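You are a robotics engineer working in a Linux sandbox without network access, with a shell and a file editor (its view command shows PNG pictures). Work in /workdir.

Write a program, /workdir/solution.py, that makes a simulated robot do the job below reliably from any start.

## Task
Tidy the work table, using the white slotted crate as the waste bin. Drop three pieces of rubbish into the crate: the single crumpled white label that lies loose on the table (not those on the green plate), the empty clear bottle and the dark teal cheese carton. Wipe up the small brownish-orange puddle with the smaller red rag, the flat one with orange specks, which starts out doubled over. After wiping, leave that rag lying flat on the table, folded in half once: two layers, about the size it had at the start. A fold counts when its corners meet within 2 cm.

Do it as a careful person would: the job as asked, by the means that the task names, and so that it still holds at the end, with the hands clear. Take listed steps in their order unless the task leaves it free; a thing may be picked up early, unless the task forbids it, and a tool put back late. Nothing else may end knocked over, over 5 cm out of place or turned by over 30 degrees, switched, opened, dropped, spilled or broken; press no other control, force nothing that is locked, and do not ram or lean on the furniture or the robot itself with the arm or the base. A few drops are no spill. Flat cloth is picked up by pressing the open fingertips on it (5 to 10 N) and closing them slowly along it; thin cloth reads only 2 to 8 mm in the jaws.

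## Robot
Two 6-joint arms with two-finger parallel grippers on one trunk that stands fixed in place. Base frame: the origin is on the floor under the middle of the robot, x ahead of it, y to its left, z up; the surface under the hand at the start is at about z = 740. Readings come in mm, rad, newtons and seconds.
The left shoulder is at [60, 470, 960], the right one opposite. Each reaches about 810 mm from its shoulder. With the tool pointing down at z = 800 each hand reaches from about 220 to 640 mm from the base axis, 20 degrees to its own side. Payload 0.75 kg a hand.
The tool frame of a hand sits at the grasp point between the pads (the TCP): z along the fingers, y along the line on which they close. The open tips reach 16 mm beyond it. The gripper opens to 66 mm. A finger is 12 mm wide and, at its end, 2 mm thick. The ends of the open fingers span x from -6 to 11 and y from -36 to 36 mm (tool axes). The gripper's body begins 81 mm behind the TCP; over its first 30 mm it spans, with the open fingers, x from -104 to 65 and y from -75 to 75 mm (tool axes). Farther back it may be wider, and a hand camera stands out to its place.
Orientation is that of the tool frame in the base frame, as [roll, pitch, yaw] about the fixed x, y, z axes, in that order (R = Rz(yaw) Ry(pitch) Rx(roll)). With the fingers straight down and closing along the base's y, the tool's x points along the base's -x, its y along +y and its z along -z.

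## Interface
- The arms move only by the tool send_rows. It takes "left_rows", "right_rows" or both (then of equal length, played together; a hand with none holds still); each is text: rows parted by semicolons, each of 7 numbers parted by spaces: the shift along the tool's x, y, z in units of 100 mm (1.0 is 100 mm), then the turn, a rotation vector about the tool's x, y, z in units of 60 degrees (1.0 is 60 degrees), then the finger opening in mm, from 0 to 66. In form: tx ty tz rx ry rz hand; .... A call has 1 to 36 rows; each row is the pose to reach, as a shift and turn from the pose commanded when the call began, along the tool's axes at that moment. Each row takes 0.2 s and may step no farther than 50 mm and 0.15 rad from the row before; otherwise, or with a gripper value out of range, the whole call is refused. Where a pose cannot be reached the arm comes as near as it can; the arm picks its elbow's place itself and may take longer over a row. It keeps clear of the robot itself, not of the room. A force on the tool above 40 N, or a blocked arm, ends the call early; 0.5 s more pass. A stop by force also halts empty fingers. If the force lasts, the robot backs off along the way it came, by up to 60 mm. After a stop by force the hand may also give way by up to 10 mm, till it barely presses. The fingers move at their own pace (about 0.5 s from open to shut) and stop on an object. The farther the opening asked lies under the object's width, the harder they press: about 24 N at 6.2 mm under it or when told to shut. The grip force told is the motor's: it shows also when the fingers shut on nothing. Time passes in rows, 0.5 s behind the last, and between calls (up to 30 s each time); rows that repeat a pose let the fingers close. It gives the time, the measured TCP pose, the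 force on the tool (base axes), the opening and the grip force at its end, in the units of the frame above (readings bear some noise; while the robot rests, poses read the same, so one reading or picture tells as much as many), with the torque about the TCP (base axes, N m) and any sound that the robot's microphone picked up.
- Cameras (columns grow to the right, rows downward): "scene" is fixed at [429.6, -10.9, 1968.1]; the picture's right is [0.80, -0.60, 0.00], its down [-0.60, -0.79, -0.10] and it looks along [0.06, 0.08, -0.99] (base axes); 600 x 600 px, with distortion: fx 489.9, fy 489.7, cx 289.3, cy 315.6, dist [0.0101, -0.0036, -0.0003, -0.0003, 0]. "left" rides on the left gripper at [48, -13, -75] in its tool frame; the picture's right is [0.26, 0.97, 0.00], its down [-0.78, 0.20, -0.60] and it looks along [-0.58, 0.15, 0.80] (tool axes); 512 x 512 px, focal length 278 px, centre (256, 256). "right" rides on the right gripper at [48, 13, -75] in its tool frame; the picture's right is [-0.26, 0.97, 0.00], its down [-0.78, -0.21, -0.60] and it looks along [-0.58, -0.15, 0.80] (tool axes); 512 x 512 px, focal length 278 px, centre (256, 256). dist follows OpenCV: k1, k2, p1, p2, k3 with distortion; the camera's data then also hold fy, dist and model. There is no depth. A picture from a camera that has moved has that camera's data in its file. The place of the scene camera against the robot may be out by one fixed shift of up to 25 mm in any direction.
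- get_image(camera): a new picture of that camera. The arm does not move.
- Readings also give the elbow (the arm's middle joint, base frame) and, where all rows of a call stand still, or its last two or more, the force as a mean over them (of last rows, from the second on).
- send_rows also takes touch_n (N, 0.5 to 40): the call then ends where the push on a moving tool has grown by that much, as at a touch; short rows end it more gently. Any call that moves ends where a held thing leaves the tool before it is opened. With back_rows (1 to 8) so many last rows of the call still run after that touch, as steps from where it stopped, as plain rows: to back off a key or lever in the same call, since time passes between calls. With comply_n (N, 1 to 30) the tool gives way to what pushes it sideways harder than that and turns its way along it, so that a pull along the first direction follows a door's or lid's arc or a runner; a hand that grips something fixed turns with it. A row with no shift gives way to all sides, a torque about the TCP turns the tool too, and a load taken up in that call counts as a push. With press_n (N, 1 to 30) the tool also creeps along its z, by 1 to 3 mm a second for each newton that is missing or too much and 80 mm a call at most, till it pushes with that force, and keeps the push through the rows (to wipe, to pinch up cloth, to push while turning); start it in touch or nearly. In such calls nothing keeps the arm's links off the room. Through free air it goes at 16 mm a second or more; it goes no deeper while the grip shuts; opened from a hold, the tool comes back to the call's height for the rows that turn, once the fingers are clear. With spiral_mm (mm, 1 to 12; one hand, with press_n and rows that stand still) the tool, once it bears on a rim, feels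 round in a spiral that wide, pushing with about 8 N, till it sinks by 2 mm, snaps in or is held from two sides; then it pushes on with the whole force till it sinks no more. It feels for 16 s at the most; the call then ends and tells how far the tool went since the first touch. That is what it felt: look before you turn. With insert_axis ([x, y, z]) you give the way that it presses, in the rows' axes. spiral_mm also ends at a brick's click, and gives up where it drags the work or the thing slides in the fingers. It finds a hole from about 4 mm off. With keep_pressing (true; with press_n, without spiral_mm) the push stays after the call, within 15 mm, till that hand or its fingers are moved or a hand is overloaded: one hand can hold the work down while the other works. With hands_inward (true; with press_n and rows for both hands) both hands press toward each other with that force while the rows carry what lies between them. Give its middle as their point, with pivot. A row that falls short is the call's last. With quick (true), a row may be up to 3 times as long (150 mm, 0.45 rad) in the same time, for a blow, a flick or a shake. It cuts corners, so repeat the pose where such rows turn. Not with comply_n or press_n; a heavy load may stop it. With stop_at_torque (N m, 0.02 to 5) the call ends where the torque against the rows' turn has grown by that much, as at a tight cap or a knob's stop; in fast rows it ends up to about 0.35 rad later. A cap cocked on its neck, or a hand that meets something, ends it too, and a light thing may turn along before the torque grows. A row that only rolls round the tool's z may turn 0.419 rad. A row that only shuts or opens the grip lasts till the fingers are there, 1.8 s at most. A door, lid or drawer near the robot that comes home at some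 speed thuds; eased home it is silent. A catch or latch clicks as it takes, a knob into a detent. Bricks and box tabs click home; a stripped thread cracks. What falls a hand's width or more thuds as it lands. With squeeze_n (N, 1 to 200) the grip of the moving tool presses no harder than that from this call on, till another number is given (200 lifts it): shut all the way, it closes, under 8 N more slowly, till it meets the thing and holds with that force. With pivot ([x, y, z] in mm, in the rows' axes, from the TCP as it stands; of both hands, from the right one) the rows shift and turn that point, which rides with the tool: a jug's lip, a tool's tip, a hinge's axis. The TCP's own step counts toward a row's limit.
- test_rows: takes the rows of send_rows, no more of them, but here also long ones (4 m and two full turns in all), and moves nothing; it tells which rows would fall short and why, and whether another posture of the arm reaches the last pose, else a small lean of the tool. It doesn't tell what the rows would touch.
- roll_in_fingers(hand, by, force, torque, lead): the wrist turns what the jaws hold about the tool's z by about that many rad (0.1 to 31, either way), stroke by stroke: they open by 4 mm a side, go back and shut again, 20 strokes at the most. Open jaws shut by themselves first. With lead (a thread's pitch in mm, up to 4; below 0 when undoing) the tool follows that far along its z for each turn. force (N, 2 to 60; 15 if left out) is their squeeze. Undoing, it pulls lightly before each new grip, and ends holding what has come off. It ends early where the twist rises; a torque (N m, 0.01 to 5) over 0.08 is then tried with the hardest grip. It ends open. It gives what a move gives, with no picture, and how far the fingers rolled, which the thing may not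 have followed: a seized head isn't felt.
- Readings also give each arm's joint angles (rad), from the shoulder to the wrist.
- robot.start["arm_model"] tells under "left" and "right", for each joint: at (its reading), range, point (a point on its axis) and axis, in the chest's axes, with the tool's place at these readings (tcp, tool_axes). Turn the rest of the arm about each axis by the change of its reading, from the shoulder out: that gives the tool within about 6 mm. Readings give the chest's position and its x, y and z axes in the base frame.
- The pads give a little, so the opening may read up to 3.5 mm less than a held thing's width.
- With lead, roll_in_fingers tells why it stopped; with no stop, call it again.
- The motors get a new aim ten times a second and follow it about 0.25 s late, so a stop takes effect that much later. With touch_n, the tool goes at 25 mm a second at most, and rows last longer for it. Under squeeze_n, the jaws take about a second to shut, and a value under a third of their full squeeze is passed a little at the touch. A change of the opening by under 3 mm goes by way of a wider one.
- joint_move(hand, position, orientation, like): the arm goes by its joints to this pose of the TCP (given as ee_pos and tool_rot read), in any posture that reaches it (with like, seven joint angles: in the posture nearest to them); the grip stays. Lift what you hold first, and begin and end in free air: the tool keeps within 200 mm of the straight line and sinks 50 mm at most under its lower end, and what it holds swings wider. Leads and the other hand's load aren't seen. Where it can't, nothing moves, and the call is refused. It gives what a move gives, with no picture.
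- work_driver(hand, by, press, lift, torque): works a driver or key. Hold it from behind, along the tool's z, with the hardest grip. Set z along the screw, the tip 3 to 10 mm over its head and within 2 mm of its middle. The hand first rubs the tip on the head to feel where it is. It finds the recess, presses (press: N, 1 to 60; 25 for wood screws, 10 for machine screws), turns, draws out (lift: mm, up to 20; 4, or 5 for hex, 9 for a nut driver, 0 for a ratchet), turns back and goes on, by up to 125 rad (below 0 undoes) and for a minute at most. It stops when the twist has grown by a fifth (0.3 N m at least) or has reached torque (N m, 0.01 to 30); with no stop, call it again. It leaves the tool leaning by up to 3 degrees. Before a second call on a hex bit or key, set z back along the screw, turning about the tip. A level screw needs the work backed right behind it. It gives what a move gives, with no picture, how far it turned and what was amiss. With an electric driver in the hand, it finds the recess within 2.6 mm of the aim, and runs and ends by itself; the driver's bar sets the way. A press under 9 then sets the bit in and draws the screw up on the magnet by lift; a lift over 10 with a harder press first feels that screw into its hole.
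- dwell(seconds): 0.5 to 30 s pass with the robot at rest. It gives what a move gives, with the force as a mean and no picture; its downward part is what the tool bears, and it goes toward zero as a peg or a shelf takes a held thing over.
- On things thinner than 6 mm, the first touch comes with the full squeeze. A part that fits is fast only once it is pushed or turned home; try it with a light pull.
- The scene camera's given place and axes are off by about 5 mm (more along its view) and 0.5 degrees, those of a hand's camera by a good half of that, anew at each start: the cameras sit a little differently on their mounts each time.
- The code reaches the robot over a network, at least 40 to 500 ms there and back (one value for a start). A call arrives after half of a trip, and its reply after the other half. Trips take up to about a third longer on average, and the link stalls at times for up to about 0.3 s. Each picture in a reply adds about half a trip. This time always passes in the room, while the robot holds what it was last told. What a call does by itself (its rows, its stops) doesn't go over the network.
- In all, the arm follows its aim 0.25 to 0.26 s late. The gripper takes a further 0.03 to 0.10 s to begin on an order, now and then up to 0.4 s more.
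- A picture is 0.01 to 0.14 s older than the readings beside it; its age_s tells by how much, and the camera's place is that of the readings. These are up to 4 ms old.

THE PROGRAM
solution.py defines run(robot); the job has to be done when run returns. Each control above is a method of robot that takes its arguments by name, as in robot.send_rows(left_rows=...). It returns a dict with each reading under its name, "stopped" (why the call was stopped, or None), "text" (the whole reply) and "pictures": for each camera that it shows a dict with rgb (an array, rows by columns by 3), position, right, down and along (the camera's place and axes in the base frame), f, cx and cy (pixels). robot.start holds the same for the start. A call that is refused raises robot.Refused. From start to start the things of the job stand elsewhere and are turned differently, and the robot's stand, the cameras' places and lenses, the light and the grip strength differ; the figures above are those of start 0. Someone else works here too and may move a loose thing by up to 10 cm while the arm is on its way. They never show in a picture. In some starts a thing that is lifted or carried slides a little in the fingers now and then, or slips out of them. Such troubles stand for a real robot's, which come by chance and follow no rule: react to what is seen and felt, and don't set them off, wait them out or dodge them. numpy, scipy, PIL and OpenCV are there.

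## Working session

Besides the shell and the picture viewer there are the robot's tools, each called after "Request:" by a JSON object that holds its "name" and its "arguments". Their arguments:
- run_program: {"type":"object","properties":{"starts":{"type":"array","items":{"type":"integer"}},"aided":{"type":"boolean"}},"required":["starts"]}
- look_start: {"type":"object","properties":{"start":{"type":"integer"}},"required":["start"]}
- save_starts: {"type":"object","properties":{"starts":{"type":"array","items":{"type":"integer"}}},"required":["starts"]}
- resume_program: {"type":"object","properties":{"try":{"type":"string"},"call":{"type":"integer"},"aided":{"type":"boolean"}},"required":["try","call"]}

Start 0 reads:
t: 0.0
left_ee_pos: [305.4, 180.2, 1109.3]
left_tool_rot: [3.135, -0.007, 3.142]
left_contact_force: [-0.1, -0.9, 0.5]
left_torque: [0.02, 0.05, 0.01]
left_grip_width: 66.0
left_grip_force: 0.1
left_joint angles: [0.867, 0.093, 0.0, 1.29, 0.002, 1.77, 0.867]
left_elbow: [116.0, 404.1, 1253.0]
right_ee_pos: [285.9, -47.2, 1070.1]
right_tool_rot: [-3.13, -0.005, 3.141]
right_contact_force: [0.7, 0.7, 1.7]
right_torque: [0.04, 0.01, 0.02]
right_grip_width: 66.0
right_grip_force: 0.0
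right_joint angles: [1.08, 0.476, 0.0, 0.857, 0.0, 1.822, 1.079]
right_elbow: [149.7, -301.9, 1199.1]
chest position: [0.2, -0.0, 960.0]
chest axes: [[1.0, 0.0, 0.0], [0.0, 1.0, 0.0], [0.0, 0.0, 1.0]]
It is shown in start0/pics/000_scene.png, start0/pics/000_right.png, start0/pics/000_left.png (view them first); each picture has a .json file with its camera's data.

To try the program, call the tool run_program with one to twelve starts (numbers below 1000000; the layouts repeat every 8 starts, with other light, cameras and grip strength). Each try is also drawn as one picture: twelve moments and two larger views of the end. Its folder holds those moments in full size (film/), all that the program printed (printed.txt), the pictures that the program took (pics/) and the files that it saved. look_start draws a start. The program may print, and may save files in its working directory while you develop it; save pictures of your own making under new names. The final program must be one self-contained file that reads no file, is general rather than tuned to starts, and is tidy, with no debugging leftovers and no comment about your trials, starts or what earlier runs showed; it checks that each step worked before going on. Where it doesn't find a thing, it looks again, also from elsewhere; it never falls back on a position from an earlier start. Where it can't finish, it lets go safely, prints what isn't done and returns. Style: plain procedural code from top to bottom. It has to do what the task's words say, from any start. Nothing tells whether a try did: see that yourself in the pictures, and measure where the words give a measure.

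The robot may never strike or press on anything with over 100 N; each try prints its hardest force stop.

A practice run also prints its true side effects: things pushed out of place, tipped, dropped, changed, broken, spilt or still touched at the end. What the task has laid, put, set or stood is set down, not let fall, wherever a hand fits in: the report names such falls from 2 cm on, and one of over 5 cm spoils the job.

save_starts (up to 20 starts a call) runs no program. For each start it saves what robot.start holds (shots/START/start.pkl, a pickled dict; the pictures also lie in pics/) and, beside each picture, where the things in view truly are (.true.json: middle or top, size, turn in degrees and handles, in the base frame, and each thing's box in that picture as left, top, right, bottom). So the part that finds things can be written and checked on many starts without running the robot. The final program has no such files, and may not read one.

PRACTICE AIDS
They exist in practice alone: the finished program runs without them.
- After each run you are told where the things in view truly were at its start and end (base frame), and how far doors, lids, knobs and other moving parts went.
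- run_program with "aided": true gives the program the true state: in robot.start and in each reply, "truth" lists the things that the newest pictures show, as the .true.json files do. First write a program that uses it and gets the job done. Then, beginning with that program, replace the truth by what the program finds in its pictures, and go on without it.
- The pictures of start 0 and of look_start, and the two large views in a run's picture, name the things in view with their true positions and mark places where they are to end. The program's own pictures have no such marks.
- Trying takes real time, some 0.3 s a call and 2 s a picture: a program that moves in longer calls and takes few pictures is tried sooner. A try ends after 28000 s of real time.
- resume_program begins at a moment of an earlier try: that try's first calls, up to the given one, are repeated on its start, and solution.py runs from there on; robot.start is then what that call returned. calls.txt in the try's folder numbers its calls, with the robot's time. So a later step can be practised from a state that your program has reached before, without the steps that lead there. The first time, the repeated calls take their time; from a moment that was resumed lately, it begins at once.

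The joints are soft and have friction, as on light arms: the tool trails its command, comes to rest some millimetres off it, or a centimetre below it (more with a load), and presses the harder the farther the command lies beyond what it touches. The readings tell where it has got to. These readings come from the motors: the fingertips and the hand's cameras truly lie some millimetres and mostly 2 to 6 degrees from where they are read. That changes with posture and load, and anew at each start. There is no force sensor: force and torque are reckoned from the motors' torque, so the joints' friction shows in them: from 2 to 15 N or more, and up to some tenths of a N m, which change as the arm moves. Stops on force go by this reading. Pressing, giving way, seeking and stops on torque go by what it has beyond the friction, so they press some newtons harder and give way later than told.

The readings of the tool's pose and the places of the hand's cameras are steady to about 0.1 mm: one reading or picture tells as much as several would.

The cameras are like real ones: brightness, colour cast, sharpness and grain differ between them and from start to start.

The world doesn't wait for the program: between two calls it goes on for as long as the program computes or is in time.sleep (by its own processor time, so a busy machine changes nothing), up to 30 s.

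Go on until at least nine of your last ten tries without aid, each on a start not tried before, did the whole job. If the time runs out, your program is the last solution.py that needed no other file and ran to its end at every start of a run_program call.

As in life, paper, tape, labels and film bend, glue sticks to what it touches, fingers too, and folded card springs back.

```bash
cd /workdir; ls -laR . | head -50; cat start0/pics/*.json; nproc; free -g; python3 -c "import cv2, scipy, numpy; print(cv2.__version__, scipy.__version__, numpy.__version__)"; pip list 2>/dev/null
```

```text
.:
total 16
drwxr-xr-x  4 agent agent 4096 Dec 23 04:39 .
drwxr-xr-x 22 root  root  4096 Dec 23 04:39 ..
drwxr-xr-x  2 agent agent 4096 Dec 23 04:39 pics
drwxr-xr-x  3 agent agent 4096 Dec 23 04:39 start0

./pics:
total 8
drwxr-xr-x 2 agent agent 4096 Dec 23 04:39 .
drwxr-xr-x 4 agent agent 4096 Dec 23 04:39 ..

./start0:
total 12
drwxr-xr-x 3 agent agent 4096 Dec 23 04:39 .
drwxr-xr-x 4 agent agent 4096 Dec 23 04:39 ..
drwxr-xr-x 2 agent agent 4096 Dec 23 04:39 pics

./start0/pics:
total 1340
drwxr-xr-x 2 agent agent   4096 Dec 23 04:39 .
drwxr-xr-x 3 agent agent   4096 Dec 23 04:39 ..
-rw-r--r-- 1 agent agent    195 Jan  1  1970 000_left.json
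-rw-r--r-- 1 agent agent 412116 Jan  1  1970 000_left.png
-rw-r--r-- 1 agent agent    197 Jan  1  1970 000_right.json
-rw-r--r-- 1 agent agent 398035 Jan  1  1970 000_right.png
-rw-r--r-- 1 agent agent    273 Jan  1  1970 000_scene.json
-rw-r--r-- 1 agent agent 532754 Jan  1  1970 000_scene.png
{"position": [257.1, 167.5, 1185.0], "right": [-0.2545, 0.967, 0.0085], "down": [0.7803, 0.2001, 0.5925], "along": [0.5713, 0.1574, -0.8055], "f": 277.8, "cx": 256.0, "cy": 256.0, "age_s": 0.038}{"position": [239.6, -35.3, 1145.6], "right": [0.2562, 0.9665, -0.0136], "down": [0.7792, -0.1982, 0.5947], "along": [0.5721, -0.163, -0.8039], "f": 277.8, "cx": 256.0, "cy": 256.0, "age_s": 0.027}{"position": [429.6, -10.9, 1968.1], "right": [0.7985, -0.602, 0.0], "down": [-0.599, -0.7945, -0.0999], "along": [0.0602, 0.0798, -0.995], "f": 489.9, "cx": 289.3, "cy": 315.6, "fy": 489.7, "dist": [0.0101, -0.0036, -0.0003, -0.0003, 0], "model": "radial", "age_s": 0.074}2
               total        used        free      shared  buff/cache   available
Mem:               3           0           3           0           0           3
Swap:              0           0           0
4.12.0 1.16.1 2.3.5
```

View /workdir/start0/pics/000_scene.png

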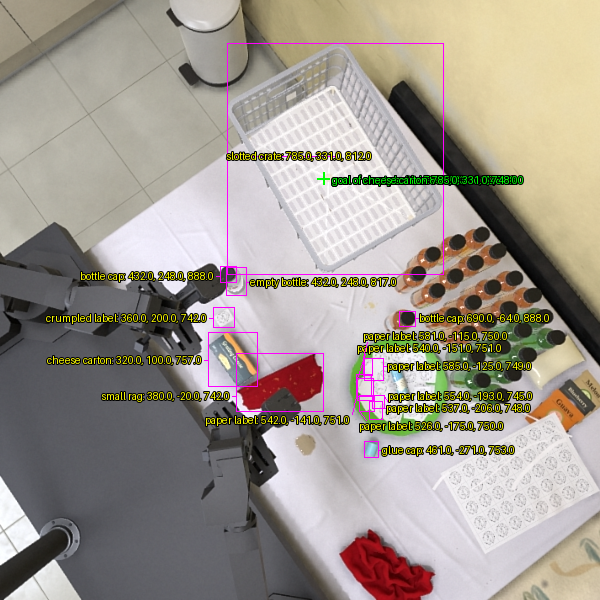

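View /workdir/start0/pics/000_right.png

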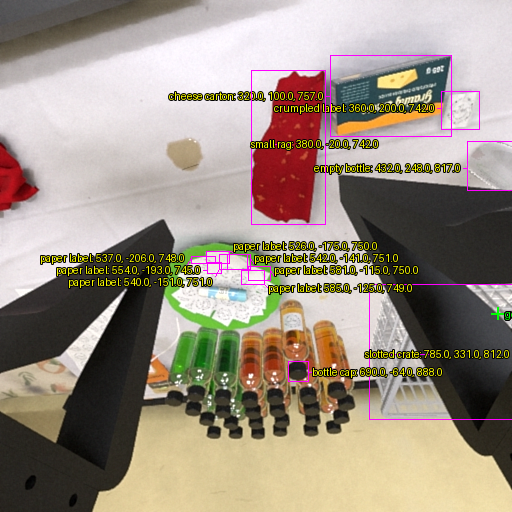

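View /workdir/start0/pics/000_left.png

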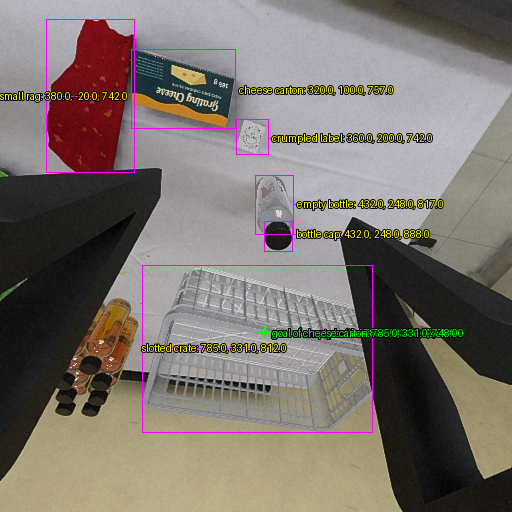

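Request:
{"name": "save_starts", "arguments": {"starts": [0,1,2,3,4,5,6,7,8,9,10,11,12,13,14,15]}}

```text
shots/0: start.pkl, pics/000_scene.true.json, pics/000_right.true.json, pics/000_left.true.json
shots/1: start.pkl, pics/000_scene.true.json, pics/000_right.true.json, pics/000_left.true.json
shots/2: start.pkl, pics/000_scene.true.json, pics/000_right.true.json, pics/000_left.true.json
shots/3: start.pkl, pics/000_scene.true.json, pics/000_right.true.json, pics/000_left.true.json
shots/4: start.pkl, pics/000_scene.true.json, pics/000_right.true.json, pics/000_left.true.json
shots/5: start.pkl, pics/000_scene.true.json, pics/000_right.true.json, pics/000_left.true.json
shots/6: start.pkl, pics/000_scene.true.json, pics/000_right.true.json, pics/000_left.true.json
shots/7: start.pkl, pics/000_scene.true.json, pics/000_right.true.json, pics/000_left.true.json
shots/8: start.pkl, pics/000_scene.true.json, pics/000_right.true.json, pics/000_left.true.json
shots/9: start.pkl, pics/000_scene.true.json, pics/000_right.true.json, pics/000_left.true.json
shots/10: start.pkl, pics/000_scene.true.json, pics/000_right.true.json, pics/000_left.true.json
shots/11: start.pkl, pics/000_scene.true.json, pics/000_right.true.json, pics/000_left.true.json
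shots/12: start.pkl, pics/000_scene.true.json, pics/000_right.true.json, pics/000_left.true.json
shots/13: start.pkl, pics/000_scene.true.json, pics/000_right.true.json, pics/000_left.true.json
shots/14: start.pkl, pics/000_scene.true.json, pics/000_right.true.json, pics/000_left.true.json
shots/15: start.pkl, pics/000_scene.true.json, pics/000_right.true.json, pics/000_left.true.json
```

```bash
cd /workdir; mkdir -p v; python3 -c "
import cv2,numpy as np
for a in (0,4,8,12):
    ims=[cv2.imread(f'shots/{i}/pics/000_scene.png') for i in range(a,a+4)]
    cv2.imwrite(f'v/sc{a}.png',np.vstack([np.hstack(ims[:2]),np.hstack(ims[2:])]))
"
```

```text
(no output)
```

View /workdir/v/sc0.png

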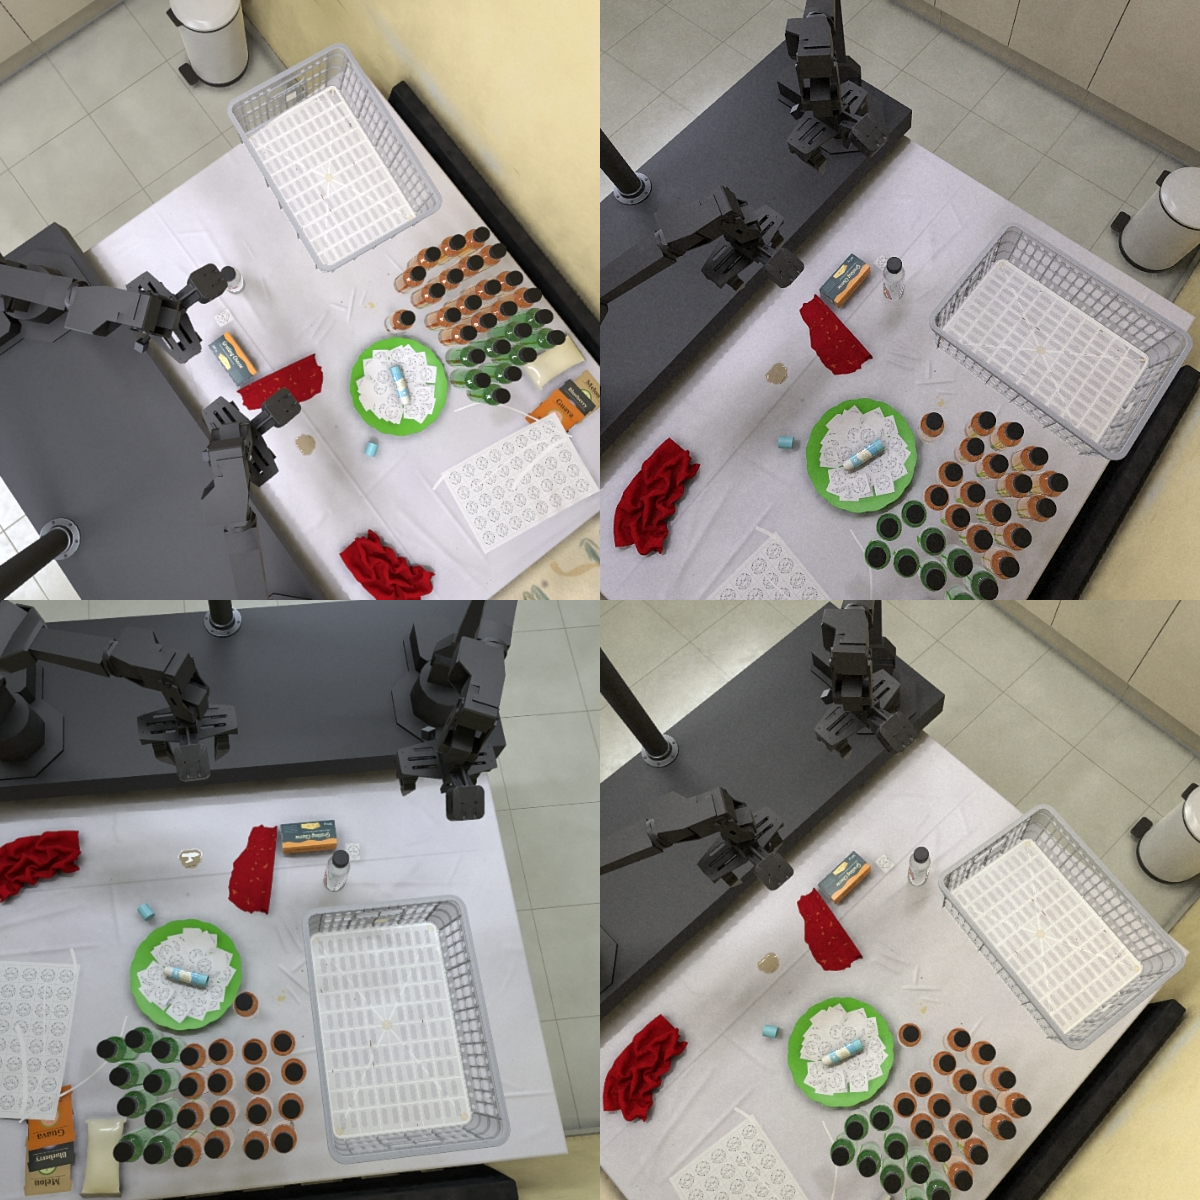

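View /workdir/v/sc4.png

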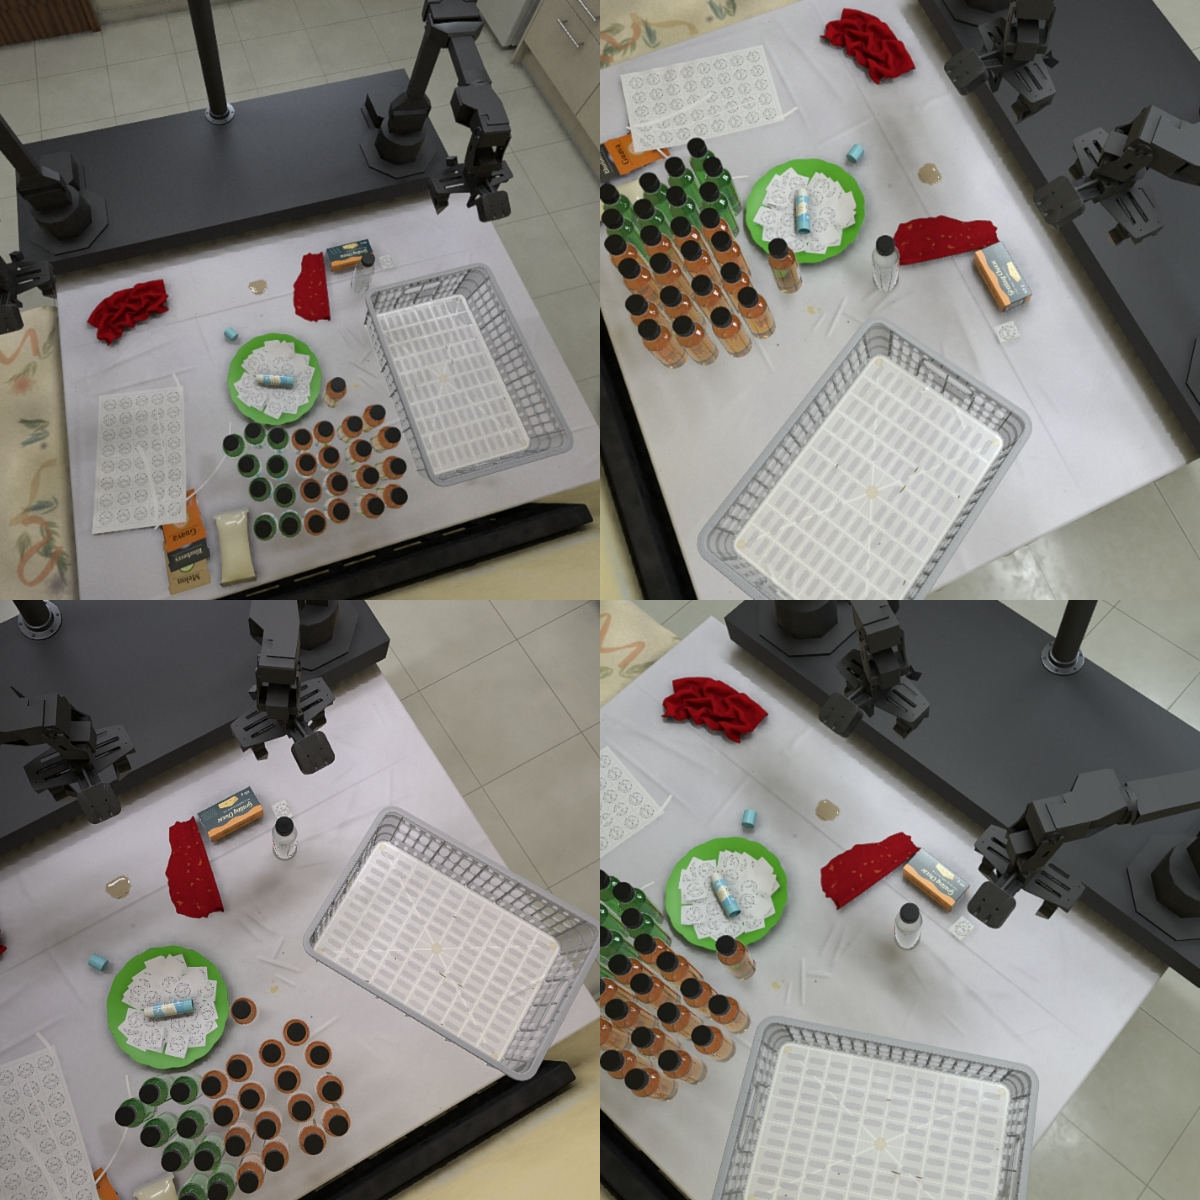

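```bash
cd /workdir; cat > info.py <<'E'
import pickle,json,sys
import numpy as np
for i in map(int,sys.argv[1:]):
    s=pickle.load(open(f'shots/{i}/start.pkl','rb'))
    print('---',i,'L',s['left_ee_pos'],s['left_tool_rot'],'R',s['right_ee_pos'],s['right_tool_rot'],'chest',s['chest position'],'cam',s['scene']['position'],s['scene']['f'], s['arm_model']['left']['point'][1], s['arm_model']['right']['point'][1])
    seen=set()
    for c in ('scene','left','right'):
        for t in json.load(open(f'shots/{i}/pics/000_{c}.true.json'))['things']:
            n=t['name']
            if n in seen or n in('paper label','bottle cap','glue cap'): continue
            seen.add(n)
            print('   ',n,{k:v for k,v in t.items() if k in('centre','yaw','top','size','lies_open') or (k=='corners' and n=='small rag' )})
E
python3 info.py 0 1 2 3 4 5 6 7 8 9 | sed 's/\.0\b//g'; python3 -c "
import cv2,numpy as np
for c in ('left','right'):
    ims=[cv2.imread(f'shots/{i}/pics/000_{c}.png') for i in range(0,6)]
    cv2.imwrite(f'v/{c}.png',np.vstack([np.hstack(ims[:3]),np.hstack(ims[3:])]))
"
```

```text
Traceback (most recent call last):
  File "/workdir/info.py", line 5, in <module>
    print('---',i,'L',s['left_ee_pos'],s['left_tool_rot'],'R',s['right_ee_pos'],s['right_tool_rot'],'chest',s['chest position'],'cam',s['scene']['position'],s['scene']['f'], s['arm_model']['left']['point'][1], s['arm_model']['right']['point'][1])
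                                                                                                                                      ~^^^^^^^^^
KeyError: 'scene'
```

View /workdir/v/right.png

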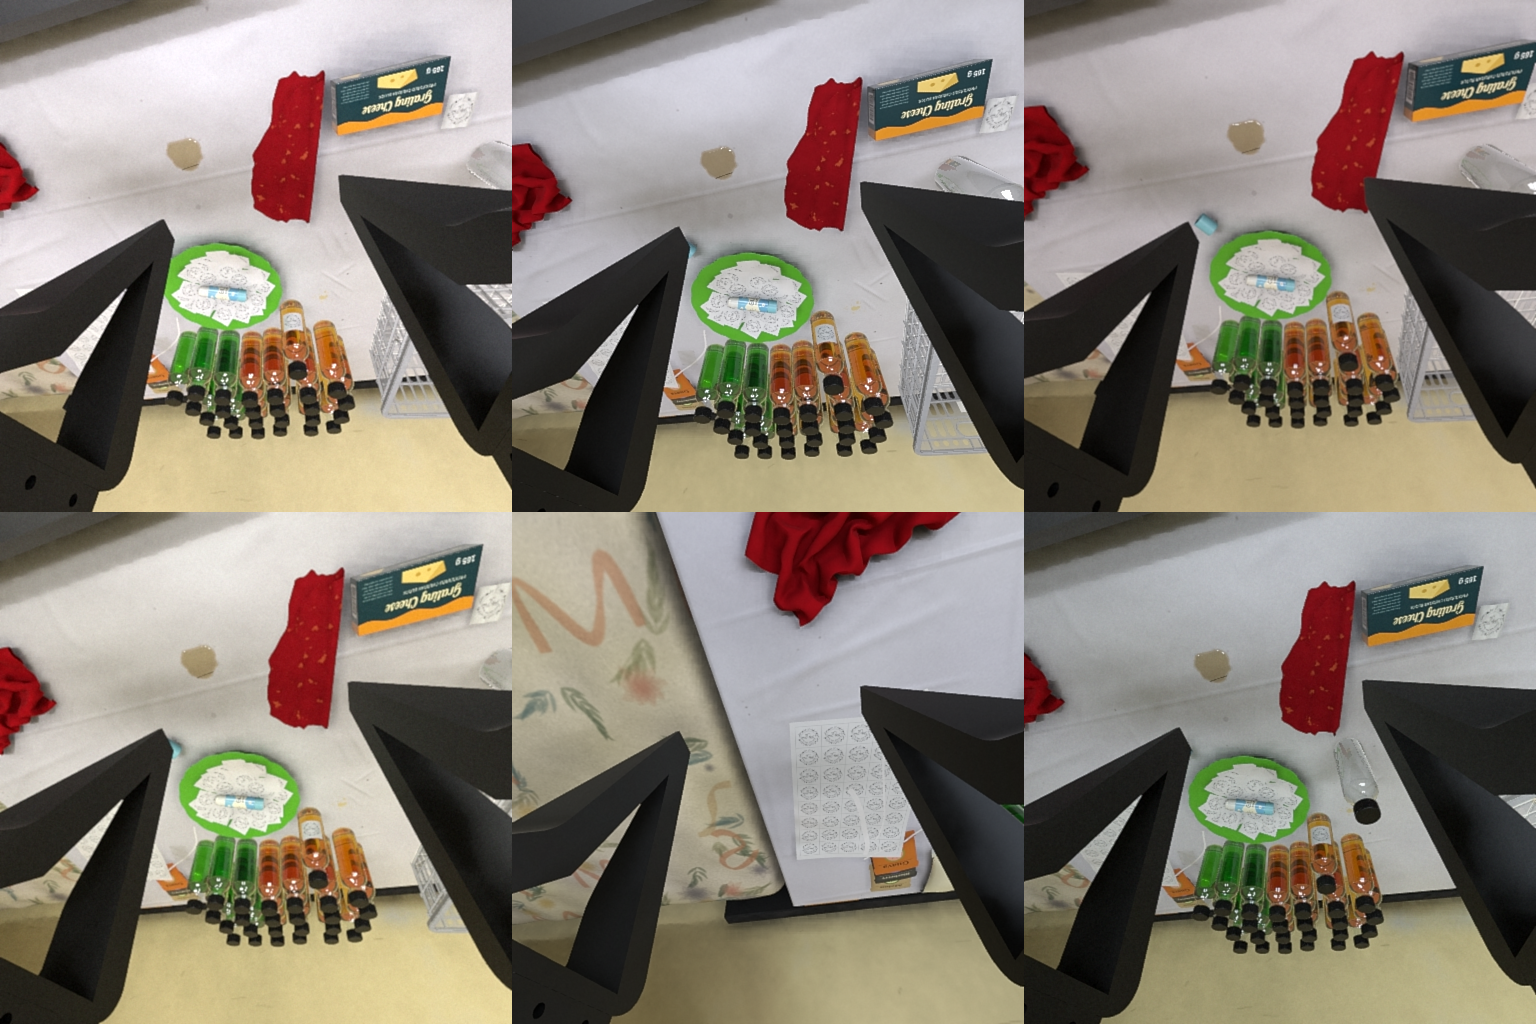

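```bash
cd /workdir; python3 -c "
import pickle
s=pickle.load(open('shots/0/start.pkl','rb'))
print(list(s.keys()))"; sed -i "s/s\['scene'\]/s['pictures']['scene']/g" info.py; python3 info.py 0 1 2 3 4 5 6 7 8 9 | sed 's/\.0\b//g'
```

```text
['stopped', 'text', 't', 'left_ee_pos', 'left_tool_rot', 'left_contact_force', 'left_torque', 'left_grip_width', 'left_grip_force', 'left_joint angles', 'left_elbow', 'right_ee_pos', 'right_tool_rot', 'right_contact_force', 'right_torque', 'right_grip_width', 'right_grip_force', 'right_joint angles', 'right_elbow', 'chest position', 'chest axes', 'pictures', 'arm_model']
--- 0 L [305.4, 180.2, 1109.3] [3.135, -0.007, 3.142] R [285.9, -47.2, 1070.1] [-3.13, -0.005, 3.141] chest [0.2, -0, 960] cam [ 429.6  -10.9 1968.1] 489.9 [60, 470, 0] [60, -470, 0]
    crumpled label {'centre': [360, 200, 742], 'lies_open': 1}
    slotted crate {'centre': [785, 331, 812], 'size': [323, 461, 145], 'yaw': -6}
    empty bottle {'centre': [432, 248, 817], 'size': [50, 48, 154], 'yaw': -44}
    cheese carton {'centre': [320, 100, 757], 'size': [122, 58, 35], 'yaw': -90}
    small rag {'centre': [380, -20, 742], 'corners': [[490, -9, 742], [279, 32, 742], [278, -24, 740], [446, -92, 740]], 'lies_open': 0.69}
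    white work table {'top': [588, -83, 740], 'size': [1217, 855], 'yaw': -90}
--- 1 L [289.8, 204.9, 1146.3] [3.133, -0.005, 3.141] R [289.5, -20, 1069.8] [-3.129, -0.005, -3.14] chest [-0.1, -0, 960] cam [ 706.4 -199.6 1883.9] 510.2 [60, 470, 0] [60, -470, 0]
    crumpled label {'centre': [360, 250, 742], 'lies_open': 1}
    slotted crate {'centre': [785, 295, 812], 'size': [323, 461, 145], 'yaw': -91}
    empty bottle {'centre': [426, 203, 817], 'size': [50, 48, 154], 'yaw': -29}
    cheese carton {'centre': [320, 150, 757], 'size': [122, 58, 35], 'yaw': -90}
    small rag {'centre': [380, 30, 742], 'corners': [[490, 41, 742], [279, 82, 742], [278, 26, 740], [446, -42, 740]], 'lies_open': 0.69}
    white work table {'top': [588, -33, 740], 'size': [1217, 855], 'yaw': -90}
--- 2 L [390.1, 331.8, 1071.8] [3.138, -0.011, 3.14] R [284.3, -57.7, 1070.1] [-3.129, -0.007, 3.141] chest [-0.1, 0, 959.9] cam [ 788.    40.8 1895.3] 536.5 [60, 470, 0] [60, -470, 0]
    crumpled label {'centre': [360, 250, 742], 'lies_open': 1}
    slotted crate {'centre': [751, 270, 812], 'size': [323, 461, 145], 'yaw': 91}
    empty bottle {'centre': [428, 197, 817], 'size': [50, 48, 154], 'yaw': -171}
    cheese carton {'centre': [320, 150, 757], 'size': [122, 58, 35], 'yaw': -90}
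    small rag {'centre': [380, 30, 742], 'corners': [[490, 41, 742], [279, 82, 742], [278, 26, 740], [446, -42, 740]], 'lies_open': 0.69}
    white work table {'top': [587, -34, 740], 'size': [1217, 855], 'yaw': -90}
--- 3 L [283.1, 213.3, 1156.2] [3.133, -0.006, -3.142] R [283.8, -59.4, 1070.1] [-3.129, -0.009, -3.14] chest [0.1, -0.1, 960.2] cam [ 678.6 -132.3 1934.5] 513.4 [60, 470, 0] [60, -470, 0]
    crumpled label {'centre': [360, 200, 742], 'lies_open': 1}
    slotted crate {'centre': [751, 328, 812], 'size': [323, 461, 145], 'yaw': -99}
    empty bottle {'centre': [443, 228, 817], 'size': [50, 48, 154], 'yaw': -32}
    cheese carton {'centre': [320, 100, 757], 'size': [122, 58, 35], 'yaw': -90}
    small rag {'centre': [380, -20, 742], 'corners': [[490, -9, 742], [279, 32, 742], [278, -24, 740], [446, -92, 740]], 'lies_open': 0.69}
    white work table {'top': [588, -83, 740], 'size': [1217, 855], 'yaw': -90}
--- 4 L [428.1, 405.6, 1071] [3.138, -0.009, 3.14] R [396.1, -470.2, 1036.5] [3.141, -0.01, 3.138] chest [0, -0, 959.7] cam [ 872.2  -74.8 1847.6] 441.6 [60, 470, 0] [60, -470, 0]
    crumpled label {'centre': [360, 350, 742], 'lies_open': 1}
    slotted crate {'centre': [716, 372, 812], 'size': [323, 461, 145], 'yaw': -90}
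    empty bottle {'centre': [411, 251, 817], 'size': [50, 48, 154], 'yaw': 167}
    cheese carton {'centre': [320, 250, 757], 'size': [122, 58, 35], 'yaw': -90}
    small rag {'centre': [380, 130, 742], 'corners': [[490, 141, 742], [279, 182, 742], [278, 126, 740], [446, 58, 740]], 'lies_open': 0.69}
    white work table {'top': [588, 67, 740], 'size': [1217, 855], 'yaw': -90}
    large rag {'centre': [320, -370, 751], 'lies_open': 0.43}
    paper strip {'centre': [551, -281, 740], 'lies_open': 1}
    label sheet {'centre': [701, -394, 741], 'lies_open': 1}
--- 5 L [293.1, 198.7, 1128.8] [3.134, -0.007, 3.14] R [284.3, -57.8, 1070.1] [-3.131, -0.005, -3.141] chest [-0.1, 0, 959.8] cam [ 740.2  478.4 1941.4] 682.2 [60, 470, 0] [60, -470, 0]
    crumpled label {'centre': [360, 200, 742], 'lies_open': 1}
    slotted crate {'centre': [708, 359, 812], 'size': [323, 461, 145], 'yaw': -61}
    empty bottle {'centre': [521, 8, 817], 'size': [50, 48, 154], 'yaw': 78}
    cheese carton {'centre': [320, 100, 757], 'size': [122, 58, 35], 'yaw': -90}
    small rag {'centre': [380, -20, 742], 'corners': [[490, -9, 742], [279, 32, 742], [278, -24, 740], [446, -92, 740]], 'lies_open': 0.69}
    white work table {'top': [587, -84, 740], 'size': [1217, 855], 'yaw': -90}
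--- 6 L [373, 253.5, 1071.9] [3.136, -0.009, -3.142] R [287.5, -38.1, 1069.8] [-3.129, -0.007, -3.14] chest [0.2, -0.2, 960.2] cam [ 759.2   31.4 1984.7] 637.1 [60, 470, 0] [60, -470, 0]
    crumpled label {'centre': [360, 250, 742], 'lies_open': 1}
    slotted crate {'centre': [762, 375, 812], 'size': [323, 461, 145], 'yaw': 119}
    empty bottle {'centre': [436, 212, 817], 'size': [50, 48, 154], 'yaw': 24}
    cheese carton {'centre': [320, 150, 757], 'size': [122, 58, 35], 'yaw': -90}
    small rag {'centre': [380, 30, 742], 'corners': [[490, 41, 742], [279, 82, 742], [278, 26, 740], [446, -42, 740]], 'lies_open': 0.69}
    white work table {'top': [587, -34, 740], 'size': [1217, 855], 'yaw': -90}
--- 7 L [373.5, 270.3, 1071.8] [3.136, -0.009, 3.14] R [282.6, -65.5, 1069.8] [-3.129, -0.007, 3.142] chest [0.1, 0.2, 959.9] cam [ 779.5  361.3 1975.8] 673.7 [60, 470, 0] [60, -470, 0]
    crumpled label {'centre': [360, 200, 742], 'lies_open': 1}
    slotted crate {'centre': [760, 337, 812], 'size': [323, 461, 145], 'yaw': -150}
    empty bottle {'centre': [445, 132, 817], 'size': [50, 48, 154], 'yaw': 116}
    cheese carton {'centre': [320, 100, 757], 'size': [122, 58, 35], 'yaw': -90}
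    small rag {'centre': [380, -20, 742], 'corners': [[490, -9, 742], [279, 32, 742], [278, -24, 740], [446, -92, 740]], 'lies_open': 0.69}
    white work table {'top': [587, -84, 740], 'size': [1217, 855], 'yaw': -90}
--- 8 L [328.2, 259.2, 1093.8] [3.136, -0.007, 3.14] R [286.6, -44.7, 1070.2] [-3.129, -0.005, -3.142] chest [0.1, 0, 960.2] cam [ 733.1  329.8 1955. ] 668.1 [60, 470, 0] [60, -470, 0]
    crumpled label {'centre': [360, 200, 742], 'lies_open': 1}
    slotted crate {'centre': [785, 331, 812], 'size': [323, 461, 145], 'yaw': -6}
    empty bottle {'centre': [432, 248, 817], 'size': [50, 48, 154], 'yaw': -44}
    cheese carton {'centre': [320, 100, 757], 'size': [122, 58, 35], 'yaw': -90}
    small rag {'centre': [380, -20, 742], 'corners': [[490, -9, 742], [279, 32, 742], [278, -24, 740], [446, -92, 740]], 'lies_open': 0.69}
    white work table {'top': [587, -84, 740], 'size': [1217, 855], 'yaw': -90}
--- 9 L [357.1, 298, 1072.2] [3.136, -0.007, 3.14] R [281.1, -72.6, 1106.1] [-3.131, -0.007, -3.14] chest [0, 0, 959.9] cam [ 677.  -138.9 1908.4] 510.3 [60, 470, 0] [60, -470, 0]
    crumpled label {'centre': [360, 250, 742], 'lies_open': 1}
    slotted crate {'centre': [785, 295, 812], 'size': [323, 461, 145], 'yaw': -91}
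    empty bottle {'centre': [426, 203, 817], 'size': [50, 48, 154], 'yaw': -29}
    cheese carton {'centre': [320, 150, 757], 'size': [122, 58, 35], 'yaw': -90}
    small rag {'centre': [380, 30, 742], 'corners': [[490, 41, 742], [279, 82, 742], [278, 26, 740], [446, -42, 740]], 'lies_open': 0.69}
    white work table {'top': [587, -34, 740], 'size': [1217, 855], 'yaw': -90}
```

```bash
cd /workdir; cat > solution.py <<'E'
import numpy as np, pickle, time
from scipy.spatial.transform import Rotation as Rot
LOG=[]
def pose(r,h): return np.array(r[h+'_ee_pos']), Rot.from_euler('xyz',r[h+'_tool_rot']).as_matrix()
def down(yaw=0,tilt=0):
    return Rot.from_euler('z',yaw,degrees=True).as_matrix()@Rot.from_euler('y',-tilt,degrees=True).as_matrix()@np.diag([-1.,1,-1])
def run(robot):
    st={'r':robot.start}
    cmd={h:pose(robot.start,h) for h in('left','right')}
    def move(h,p,R,g=66,step=40,hold=0,**kw):
        p0,R0=cmd[h]; p=np.array(p,float)
        d=R0.T@(p-p0); w=Rot.from_matrix(R0.T@R).as_rotvec()
        n=int(max(1,np.ceil(np.linalg.norm(d)/step),np.ceil(np.linalg.norm(w)/0.14)))
        fr=list(np.arange(1,n+1)/n)+[1]*hold
        rows=';'.join(' '.join(f'{v:.5f}' for v in [*(d*f/100),*(w*f/np.radians(60)),g]) for f in fr)
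        t=time.time()
        r=robot.send_rows(**{h+'_rows':rows},**kw); cmd[h]=(p,R); st['r']=r
        q,Q=pose(r,h)
        print(h,'t',r['t'],'cmd',p,'err',np.round(q-p,1),np.round(np.degrees(Rot.from_matrix(Q@R.T).as_rotvec()),2),'F',r[h+'_contact_force'],r['stopped'],list(r['pictures']),round(time.time()-t,2))
        LOG.append(r)
        return r
    def pic(c):
        t=time.time()
        r=robot.get_image(camera=c); LOG.append(r); print('pic',c,r['t'],round(time.time()-t,2)); return r
    r=move('left',[250,400,1050],down()); print(r['text']); print(r.keys())
    r=move('right',[250,-400,1050],down())
    r=pic('scene'); print(r['text'])
    for p,R in [([380,-30,900],down()),([400,-30,820],down()),([320,-10,800],down()),([460,-50,800],down()),([380,-60,790],down(80,0)),([330,-180,790],down(0,0))]:
        move('right',p,R); pic('right')
    move('right',[250,-400,950],down())
    for p,R in [([360,200,950],down()),([360,170,830],down()),([320,100,830],down())]:
        move('left',p,R); pic('left')
    pickle.dump(LOG,open('log.pkl','wb'))
E
```

```text
(no output)
```

Request:
{"name": "run_program", "arguments": {"starts": [0], "aided": true}}

```text
start 0: the program crashed; ended at 4 s after 3 calls; force stops 0; side effects: none; picture: runs/002_start0/film.png
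truly, at the start (base frame, mm): crumpled label middle [360.0, 200.0, 742.0], its own corners [[342.0, 220.0, 740.0], [338.0, 184.0, 742.0], [378.0, 180.0, 742.0], [382.0, 216.0, 740.0]], 100% lying open; slotted crate middle [785.0, 331.0, 812.0], turned -6.0 degrees; empty bottle middle [432.0, 248.0, 817.0], turned -44.0 degrees; cheese carton middle [320.0, 100.0, 757.0], turned -90.0 degrees; small rag middle [380.0, -20.0, 742.0], its own corners [[278.0, -24.0, 740.0], [300.0, -20.0, 743.0], [465.0, -64.0, 744.0], [446.0, -92.0, 740.0]], 69% lying open; white work table top [588.0, -83.0, 740.0], turned -90.0 degrees; bottle cap middle [432.0, 248.0, 888.0], turned -44.0 degrees; paper label middle [542.0, -141.0, 751.0], its own corners [[557.0, -165.0, 745.0], [565.0, -126.0, 748.0], [528.0, -119.0, 762.0], [518.0, -157.0, 753.0]], 100% lying open; paper label middle [526.0, -175.0, 750.0], its own corners [[505.0, -192.0, 756.0], [510.0, -152.0, 756.0], [548.0, -157.0, 746.0], [543.0, -197.0, 745.0]], 100% lying open; paper label middle [540.0, -151.0, 751.0], its own corners [[516.0, -141.0, 761.0], [552.0, -126.0, 752.0], [566.0, -162.0, 746.0], [528.0, -177.0, 749.0]], 100% lying open; glue cap middle [461.0, -271.0, 753.0], turned -56.0 degrees; paper label middle [537.0, -206.0, 748.0], its own corners [[516.0, -188.0, 753.0], [520.0, -228.0, 753.0], [559.0, -223.0, 746.0], [554.0, -184.0, 743.0]], 100% lying open; paper label middle [581.0, -115.0, 750.0], its own corners [[608.0, -107.0, 750.0], [573.0, -89.0, 759.0], [554.0, -123.0, 751.0], [589.0, -141.0, 743.0]], 100% lying open; bottle cap middle [690.0, -64.0, 888.0], turned -94.0 degrees; paper label middle [585.0, -125.0, 749.0], its own corners [[605.0, -106.0, 751.0], [604.0, -145.0, 744.0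], [564.0, -144.0, 746.0], [566.0, -105.0, 754.0]], 100% lying open; paper label middle [554.0, -193.0, 745.0], its own corners [[566.0, -219.0, 744.0], [529.0, -205.0, 750.0], [543.0, -167.0, 746.0], [580.0, -182.0, 743.0]], 100% lying open
truly, at the end (base frame, mm): crumpled label middle [360.0, 200.0, 742.0], its own corners [[342.0, 220.0, 740.0], [338.0, 184.0, 742.0], [378.0, 180.0, 742.0], [382.0, 216.0, 740.0]], 100% lying open; slotted crate middle [785.0, 331.0, 812.0], turned -6.0 degrees; empty bottle middle [432.0, 248.0, 817.0], turned -44.0 degrees; cheese carton middle [320.0, 100.0, 757.0], turned -90.0 degrees; small rag middle [380.0, -20.0, 742.0], its own corners [[278.0, -24.0, 740.0], [300.0, -20.0, 743.0], [465.0, -64.0, 744.0], [446.0, -92.0, 740.0]], 69% lying open; white work table top [588.0, -83.0, 740.0], turned -90.0 degrees; bottle cap middle [432.0, 248.0, 888.0], turned -44.0 degrees; large rag middle [320.0, -520.0, 751.0], its own corners [[279.0, -423.0, 740.0], [336.0, -616.0, 740.0], [389.0, -595.0, 740.0], [337.0, -420.0, 740.0]], 43% lying open; glue cap middle [461.0, -271.0, 753.0], turned -56.0 degrees; paper strip middle [551.0, -431.0, 740.0], its own corners [[562.0, -424.0, 741.0], [522.0, -434.0, 740.0], [524.0, -440.0, 740.0], [578.0, -431.0, 741.0]], 100% lying open
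left t 1.8 cmd [ 250.  400. 1050.] err [ 1.6 -1.5 -2.6] [ 0.03  0.52 -0.09] F [7.7, -3.6, 6.0] None [] 3.16
t: 1.8
left_ee_pos: [251.6, 398.5, 1047.4]
left_tool_rot: [3.141, -0.009, 3.14]
left_contact_force: [7.7, -3.6, 6.0]
left_torque: [0.25, 0.33, 0.01]
left_grip_width: 66.0
left_grip_force: 0.1
left_joint angles: [0.353, -0.508, 0.0, 2.093, 0.003, 1.566, 0.351]
left_elbow: [-28.1, 503.0, 1251.0]
right_ee_pos: [286.2, -47.3, 1069.8]
right_tool_rot: [-3.13, -0.003, 3.141]
right_contact_force: [3.8, 9.3, 6.5]
right_torque: [-0.26, 0.28, 0.04]
right_grip_width: 66.0
right_grip_force: 0.1
right_joint angles: [1.08, 0.476, 0.0, 0.857, -0.002, 1.82, 1.079]
right_elbow: [149.7, -301.9, 1199.1]
left joints allow a turn about the tool's z of: [3.316, -2.618]
chest position: [0.2, -0.0, 960.0]
chest axes: [[1.0, 0.0, 0.0], [0.0, 1.0, 0.0], [0.0, 0.0, 1.0]]
dict_keys(['stopped', 'text', 't', 'left_ee_pos', 'left_tool_rot', 'left_contact_force', 'left_torque', 'left_grip_width', 'left_grip_force', 'left_joint angles', 'left_elbow', 'right_ee_pos', 'right_tool_rot', 'right_contact_force', 'right_torque', 'right_grip_width', 'right_grip_force', 'right_joint angles', 'right_elbow', "left joints allow a turn about the tool's z of", 'chest position', 'chest axes', 'truth', 'pictures'])
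right t 4.2 cmd [ 250. -400. 1050.] err [3.3 1.7 1.8] [0.72 0.12 0.21] F [9.3, 4.2, 4.0] None [] 4.96
Traceback (most recent call last):
  File "solution.py", line 27, in run
    r=pic('scene'); print(r['text'])
  File "solution.py", line 24, in pic
    r=robot.get_image(camera=c); LOG.append(r); print('pic',c,r['t'],round(time.time()-t,2)); return r
                                                              ~^^^^^
KeyError: 't'
```

```bash
cd /workdir; sed -i "s/print('pic',c,r\['t'\],/print('pic',c,list(r.keys()),/; s/print(r\['text'\]); print(r.keys())/pass/" solution.py; ls -R runs/002_start0 | head -30; cat runs/002_start0/calls.txt | cut -c1-300
```

```text
runs/002_start0:
calls.txt
film
film.png
pics
printed.txt
solution.py

runs/002_start0/film:
00_0s.png
01_0s.png
02_0s.png
03_4s.png
04_4s.png
05_4s.png
06_4s.png
07_4s.png
08_4s.png
09_4s.png
10_4s.png
11_4s.png

runs/002_start0/pics:
000_left.json
000_left.png
000_right.json
000_right.png
000_scene.json
000_scene.png
003_scene.json
1 1.8 s send_rows
2 4.2 s send_rows
3 4.2 s get_image
```

Request:
{"name": "run_program", "arguments": {"starts": [0], "aided": true}}

```text
start 0: the program ran to its end; ended at 24 s after 22 calls; force stops 0; side effects: none; picture: runs/003_start0/film.png
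truly, at the start (base frame, mm): crumpled label middle [360.0, 200.0, 742.0], its own corners [[342.0, 220.0, 740.0], [338.0, 184.0, 742.0], [378.0, 180.0, 742.0], [382.0, 216.0, 740.0]], 100% lying open; slotted crate middle [785.0, 331.0, 812.0], turned -6.0 degrees; empty bottle middle [432.0, 248.0, 817.0], turned -44.0 degrees; cheese carton middle [320.0, 100.0, 757.0], turned -90.0 degrees; small rag middle [380.0, -20.0, 742.0], its own corners [[278.0, -24.0, 740.0], [300.0, -20.0, 743.0], [465.0, -64.0, 744.0], [446.0, -92.0, 740.0]], 69% lying open; white work table top [588.0, -83.0, 740.0], turned -90.0 degrees; bottle cap middle [432.0, 248.0, 888.0], turned -44.0 degrees; paper label middle [542.0, -141.0, 751.0], its own corners [[557.0, -165.0, 745.0], [565.0, -126.0, 748.0], [528.0, -119.0, 762.0], [518.0, -157.0, 753.0]], 100% lying open; paper label middle [526.0, -175.0, 750.0], its own corners [[505.0, -192.0, 756.0], [510.0, -152.0, 756.0], [548.0, -157.0, 746.0], [543.0, -197.0, 745.0]], 100% lying open; paper label middle [540.0, -151.0, 751.0], its own corners [[516.0, -141.0, 761.0], [552.0, -126.0, 752.0], [566.0, -162.0, 746.0], [528.0, -177.0, 749.0]], 100% lying open; glue cap middle [461.0, -271.0, 753.0], turned -56.0 degrees; paper label middle [537.0, -206.0, 748.0], its own corners [[516.0, -188.0, 753.0], [520.0, -228.0, 753.0], [559.0, -223.0, 746.0], [554.0, -184.0, 743.0]], 100% lying open; paper label middle [581.0, -115.0, 750.0], its own corners [[608.0, -107.0, 750.0], [573.0, -89.0, 759.0], [554.0, -123.0, 751.0], [589.0, -141.0, 743.0]], 100% lying open; bottle cap middle [690.0, -64.0, 888.0], turned -94.0 degrees; paper label middle [585.0, -125.0, 749.0], its own corners [[605.0, -106.0, 751.0], [604.0, -145.0, 744.0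], [564.0, -144.0, 746.0], [566.0, -105.0, 754.0]], 100% lying open; paper label middle [554.0, -193.0, 745.0], its own corners [[566.0, -219.0, 744.0], [529.0, -205.0, 750.0], [543.0, -167.0, 746.0], [580.0, -182.0, 743.0]], 100% lying open
truly, at the end (base frame, mm): crumpled label middle [360.0, 200.0, 742.0], its own corners [[342.0, 220.0, 740.0], [338.0, 184.0, 742.0], [378.0, 180.0, 742.0], [382.0, 216.0, 740.0]], 100% lying open; slotted crate middle [785.0, 331.0, 812.0], turned -6.0 degrees; empty bottle middle [432.0, 248.0, 817.0], turned -44.0 degrees; cheese carton middle [320.0, 100.0, 757.0], turned -90.0 degrees; small rag middle [380.0, -20.0, 742.0], its own corners [[278.0, -24.0, 740.0], [300.0, -20.0, 743.0], [465.0, -64.0, 744.0], [446.0, -92.0, 740.0]], 69% lying open; white work table top [588.0, -83.0, 740.0], turned -90.0 degrees; bottle cap middle [432.0, 248.0, 888.0], turned -44.0 degrees; large rag middle [320.0, -520.0, 751.0], its own corners [[279.0, -423.0, 740.0], [336.0, -616.0, 740.0], [389.0, -595.0, 740.0], [337.0, -420.0, 740.0]], 43% lying open; glue cap middle [461.0, -271.0, 753.0], turned -56.0 degrees; paper label middle [542.0, -141.0, 751.0], its own corners [[557.0, -165.0, 745.0], [565.0, -126.0, 748.0], [528.0, -119.0, 762.0], [518.0, -157.0, 753.0]], 100% lying open; paper label middle [540.0, -151.0, 751.0], its own corners [[516.0, -141.0, 761.0], [552.0, -126.0, 752.0], [566.0, -162.0, 746.0], [528.0, -177.0, 749.0]], 100% lying open; paper label middle [581.0, -115.0, 750.0], its own corners [[608.0, -107.0, 750.0], [573.0, -89.0, 759.0], [554.0, -123.0, 751.0], [589.0, -141.0, 743.0]], 100% lying open; paper label middle [526.0, -175.0, 750.0], its own corners [[505.0, -192.0, 756.0], [510.0, -152.0, 756.0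], [548.0, -157.0, 746.0], [543.0, -197.0, 745.0]], 100% lying open; paper label middle [585.0, -125.0, 749.0], its own corners [[605.0, -106.0, 751.0], [604.0, -145.0, 744.0], [564.0, -144.0, 746.0], [566.0, -105.0, 754.0]], 100% lying open; paper strip middle [551.0, -431.0, 740.0], its own corners [[562.0, -424.0, 741.0], [522.0, -434.0, 740.0], [524.0, -440.0, 740.0], [578.0, -431.0, 741.0]], 100% lying open; paper label middle [612.0, -111.0, 750.0], its own corners [[607.0, -85.0, 758.0], [584.0, -116.0, 749.0], [616.0, -138.0, 744.0], [640.0, -107.0, 752.0]], 100% lying open
left t 1.8 cmd [ 250.  400. 1050.] err [ 2.2 -1.5 -2.8] [ 0.04  0.63 -0.21] F [7.9, -3.6, 6.0] None [] 2.55
right t 4.1 cmd [ 250. -400. 1050.] err [3.3 2.  2.1] [0.61 0.17 0.09] F [9.1, 4.3, 4.0] None [] 3.81
pic scene ['stopped', 'text', 'taken', 'truth', 'pictures'] 2.1
taken
right t 7.0 cmd [380. -30. 900.] err [ 0.4 -0.7  3.7] [ 0.26  0.11 -0.03] F [-13.0, -17.8, -2.2] None [] 4.21
pic right ['stopped', 'text', 'taken', 'truth', 'pictures'] 1.9
right t 8.3 cmd [400. -30. 820.] err [ 0.8  3.  10. ] [ 0.72 -0.17 -0.03] F [1.7, 3.0, 4.6] None [] 2.0
pic right ['stopped', 'text', 'taken', 'truth', 'pictures'] 1.54
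right t 9.6 cmd [320. -10. 800.] err [ -0.9  -3.9 -13.5] [-1.29  1.03  0.05] F [11.9, 20.0, -6.6] None [] 1.9
pic right ['stopped', 'text', 'taken', 'truth', 'pictures'] 2.42
right t 11.1 cmd [460. -50. 800.] err [-1.1  2.5  5.3] [ 0.49 -0.   -0.09] F [-18.0, -19.1, 1.1] None [] 2.91
pic right ['stopped', 'text', 'taken', 'truth', 'pictures'] 1.62
right t 13.8 cmd [380. -60. 790.] err [ -1.  -3. -14.] [-1.27  1.37 -0.4 ] F [13.7, 16.9, -6.8] None [] 4.59
pic right ['stopped', 'text', 'taken', 'truth', 'pictures'] 1.19
right t 16.5 cmd [ 330. -180.  790.] err [-1.8  0.2 -7. ] [-0.44  1.09  0.78] F [9.4, 10.9, -6.9] None [] 3.2
pic right ['stopped', 'text', 'taken', 'truth', 'pictures'] 2.11
right t 18.8 cmd [ 250. -400.  950.] err [ 1.6  2.5 -3.1] [ 0.84 -0.11  0.21] F [10.3, 4.4, -0.1] None [] 3.68
left t 20.8 cmd [360. 200. 950.] err [-3.9  2.3  2.5] [ 0.09  0.4  -0.09] F [-9.3, 8.7, -1.3] None [] 3.38
pic left ['stopped', 'text', 'taken', 'truth', 'pictures'] 1.3
left t 22.3 cmd [360. 170. 830.] err [ 2.2 -1.2  6.9] [-0.49 -0.29 -0.09] F [0.4, -0.5, 5.0] None [] 2.18
pic left ['stopped', 'text', 'taken', 'truth', 'pictures'] 2.17
left t 23.7 cmd [320. 100. 830.] err [0.3 1.4 4.2] [-0.32 -0.17 -0.09] F [-9.5, 11.5, 1.5] None [] 1.87
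pic left ['stopped', 'text', 'taken', 'truth', 'pictures'] 1.33
```

```bash
cd /workdir; ls runs/003_start0 runs/003_start0/pics | tr '\n' ' '; cat > mont.py <<'E'
import cv2,sys,numpy as np
out=sys.argv[1]; cols=int(sys.argv[2]); sz=int(sys.argv[3]); fs=sys.argv[4:]
ims=[]
for f in fs:
    im=cv2.imread(f); im=cv2.resize(im,(sz,int(sz*im.shape[0]/im.shape[1])),interpolation=cv2.INTER_AREA if sz<im.shape[1] else cv2.INTER_CUBIC)
    t='/'.join([f.split('/')[-3][:16],f.split('/')[-1][:-4]]) if f.count('/')>1 else f
    cv2.putText(im,t,(3,13),0,0.45,(0,0,0),3); cv2.putText(im,t,(3,13),0,0.45,(0,255,255),1); ims.append(im)
h=max(i.shape[0] for i in ims)
ims=[cv2.copyMakeBorder(i,0,h-i.shape[0],0,0,0) for i in ims]
while len(ims)%cols: ims.append(np.zeros_like(ims[0]))
cv2.imwrite(out,np.vstack([np.hstack(ims[i:i+cols]) for i in range(0,len(ims),cols)]))
E
python3 mont.py v/a.png 3 512 $(ls runs/003_start0/pics/*_right.png | tail -6); ls /workdir
```

```text
runs/003_start0: calls.txt film film.png log.pkl pics printed.txt solution.py  runs/003_start0/pics: 000_left.json 000_left.png 000_right.json 000_right.png 000_scene.json 000_scene.png 003_scene.json 003_scene.png 005_right.json 005_right.png 007_right.json 007_right.png 010_right.json 010_right.png 012_right.json 012_right.png 014_right.json 014_right.png 017_right.json 017_right.png 020_left.json 020_left.png 023_left.json 023_left.png 025_left.json 025_left.png info.py
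mont.py
pics
runs
shots
solution.py
start0
v
```

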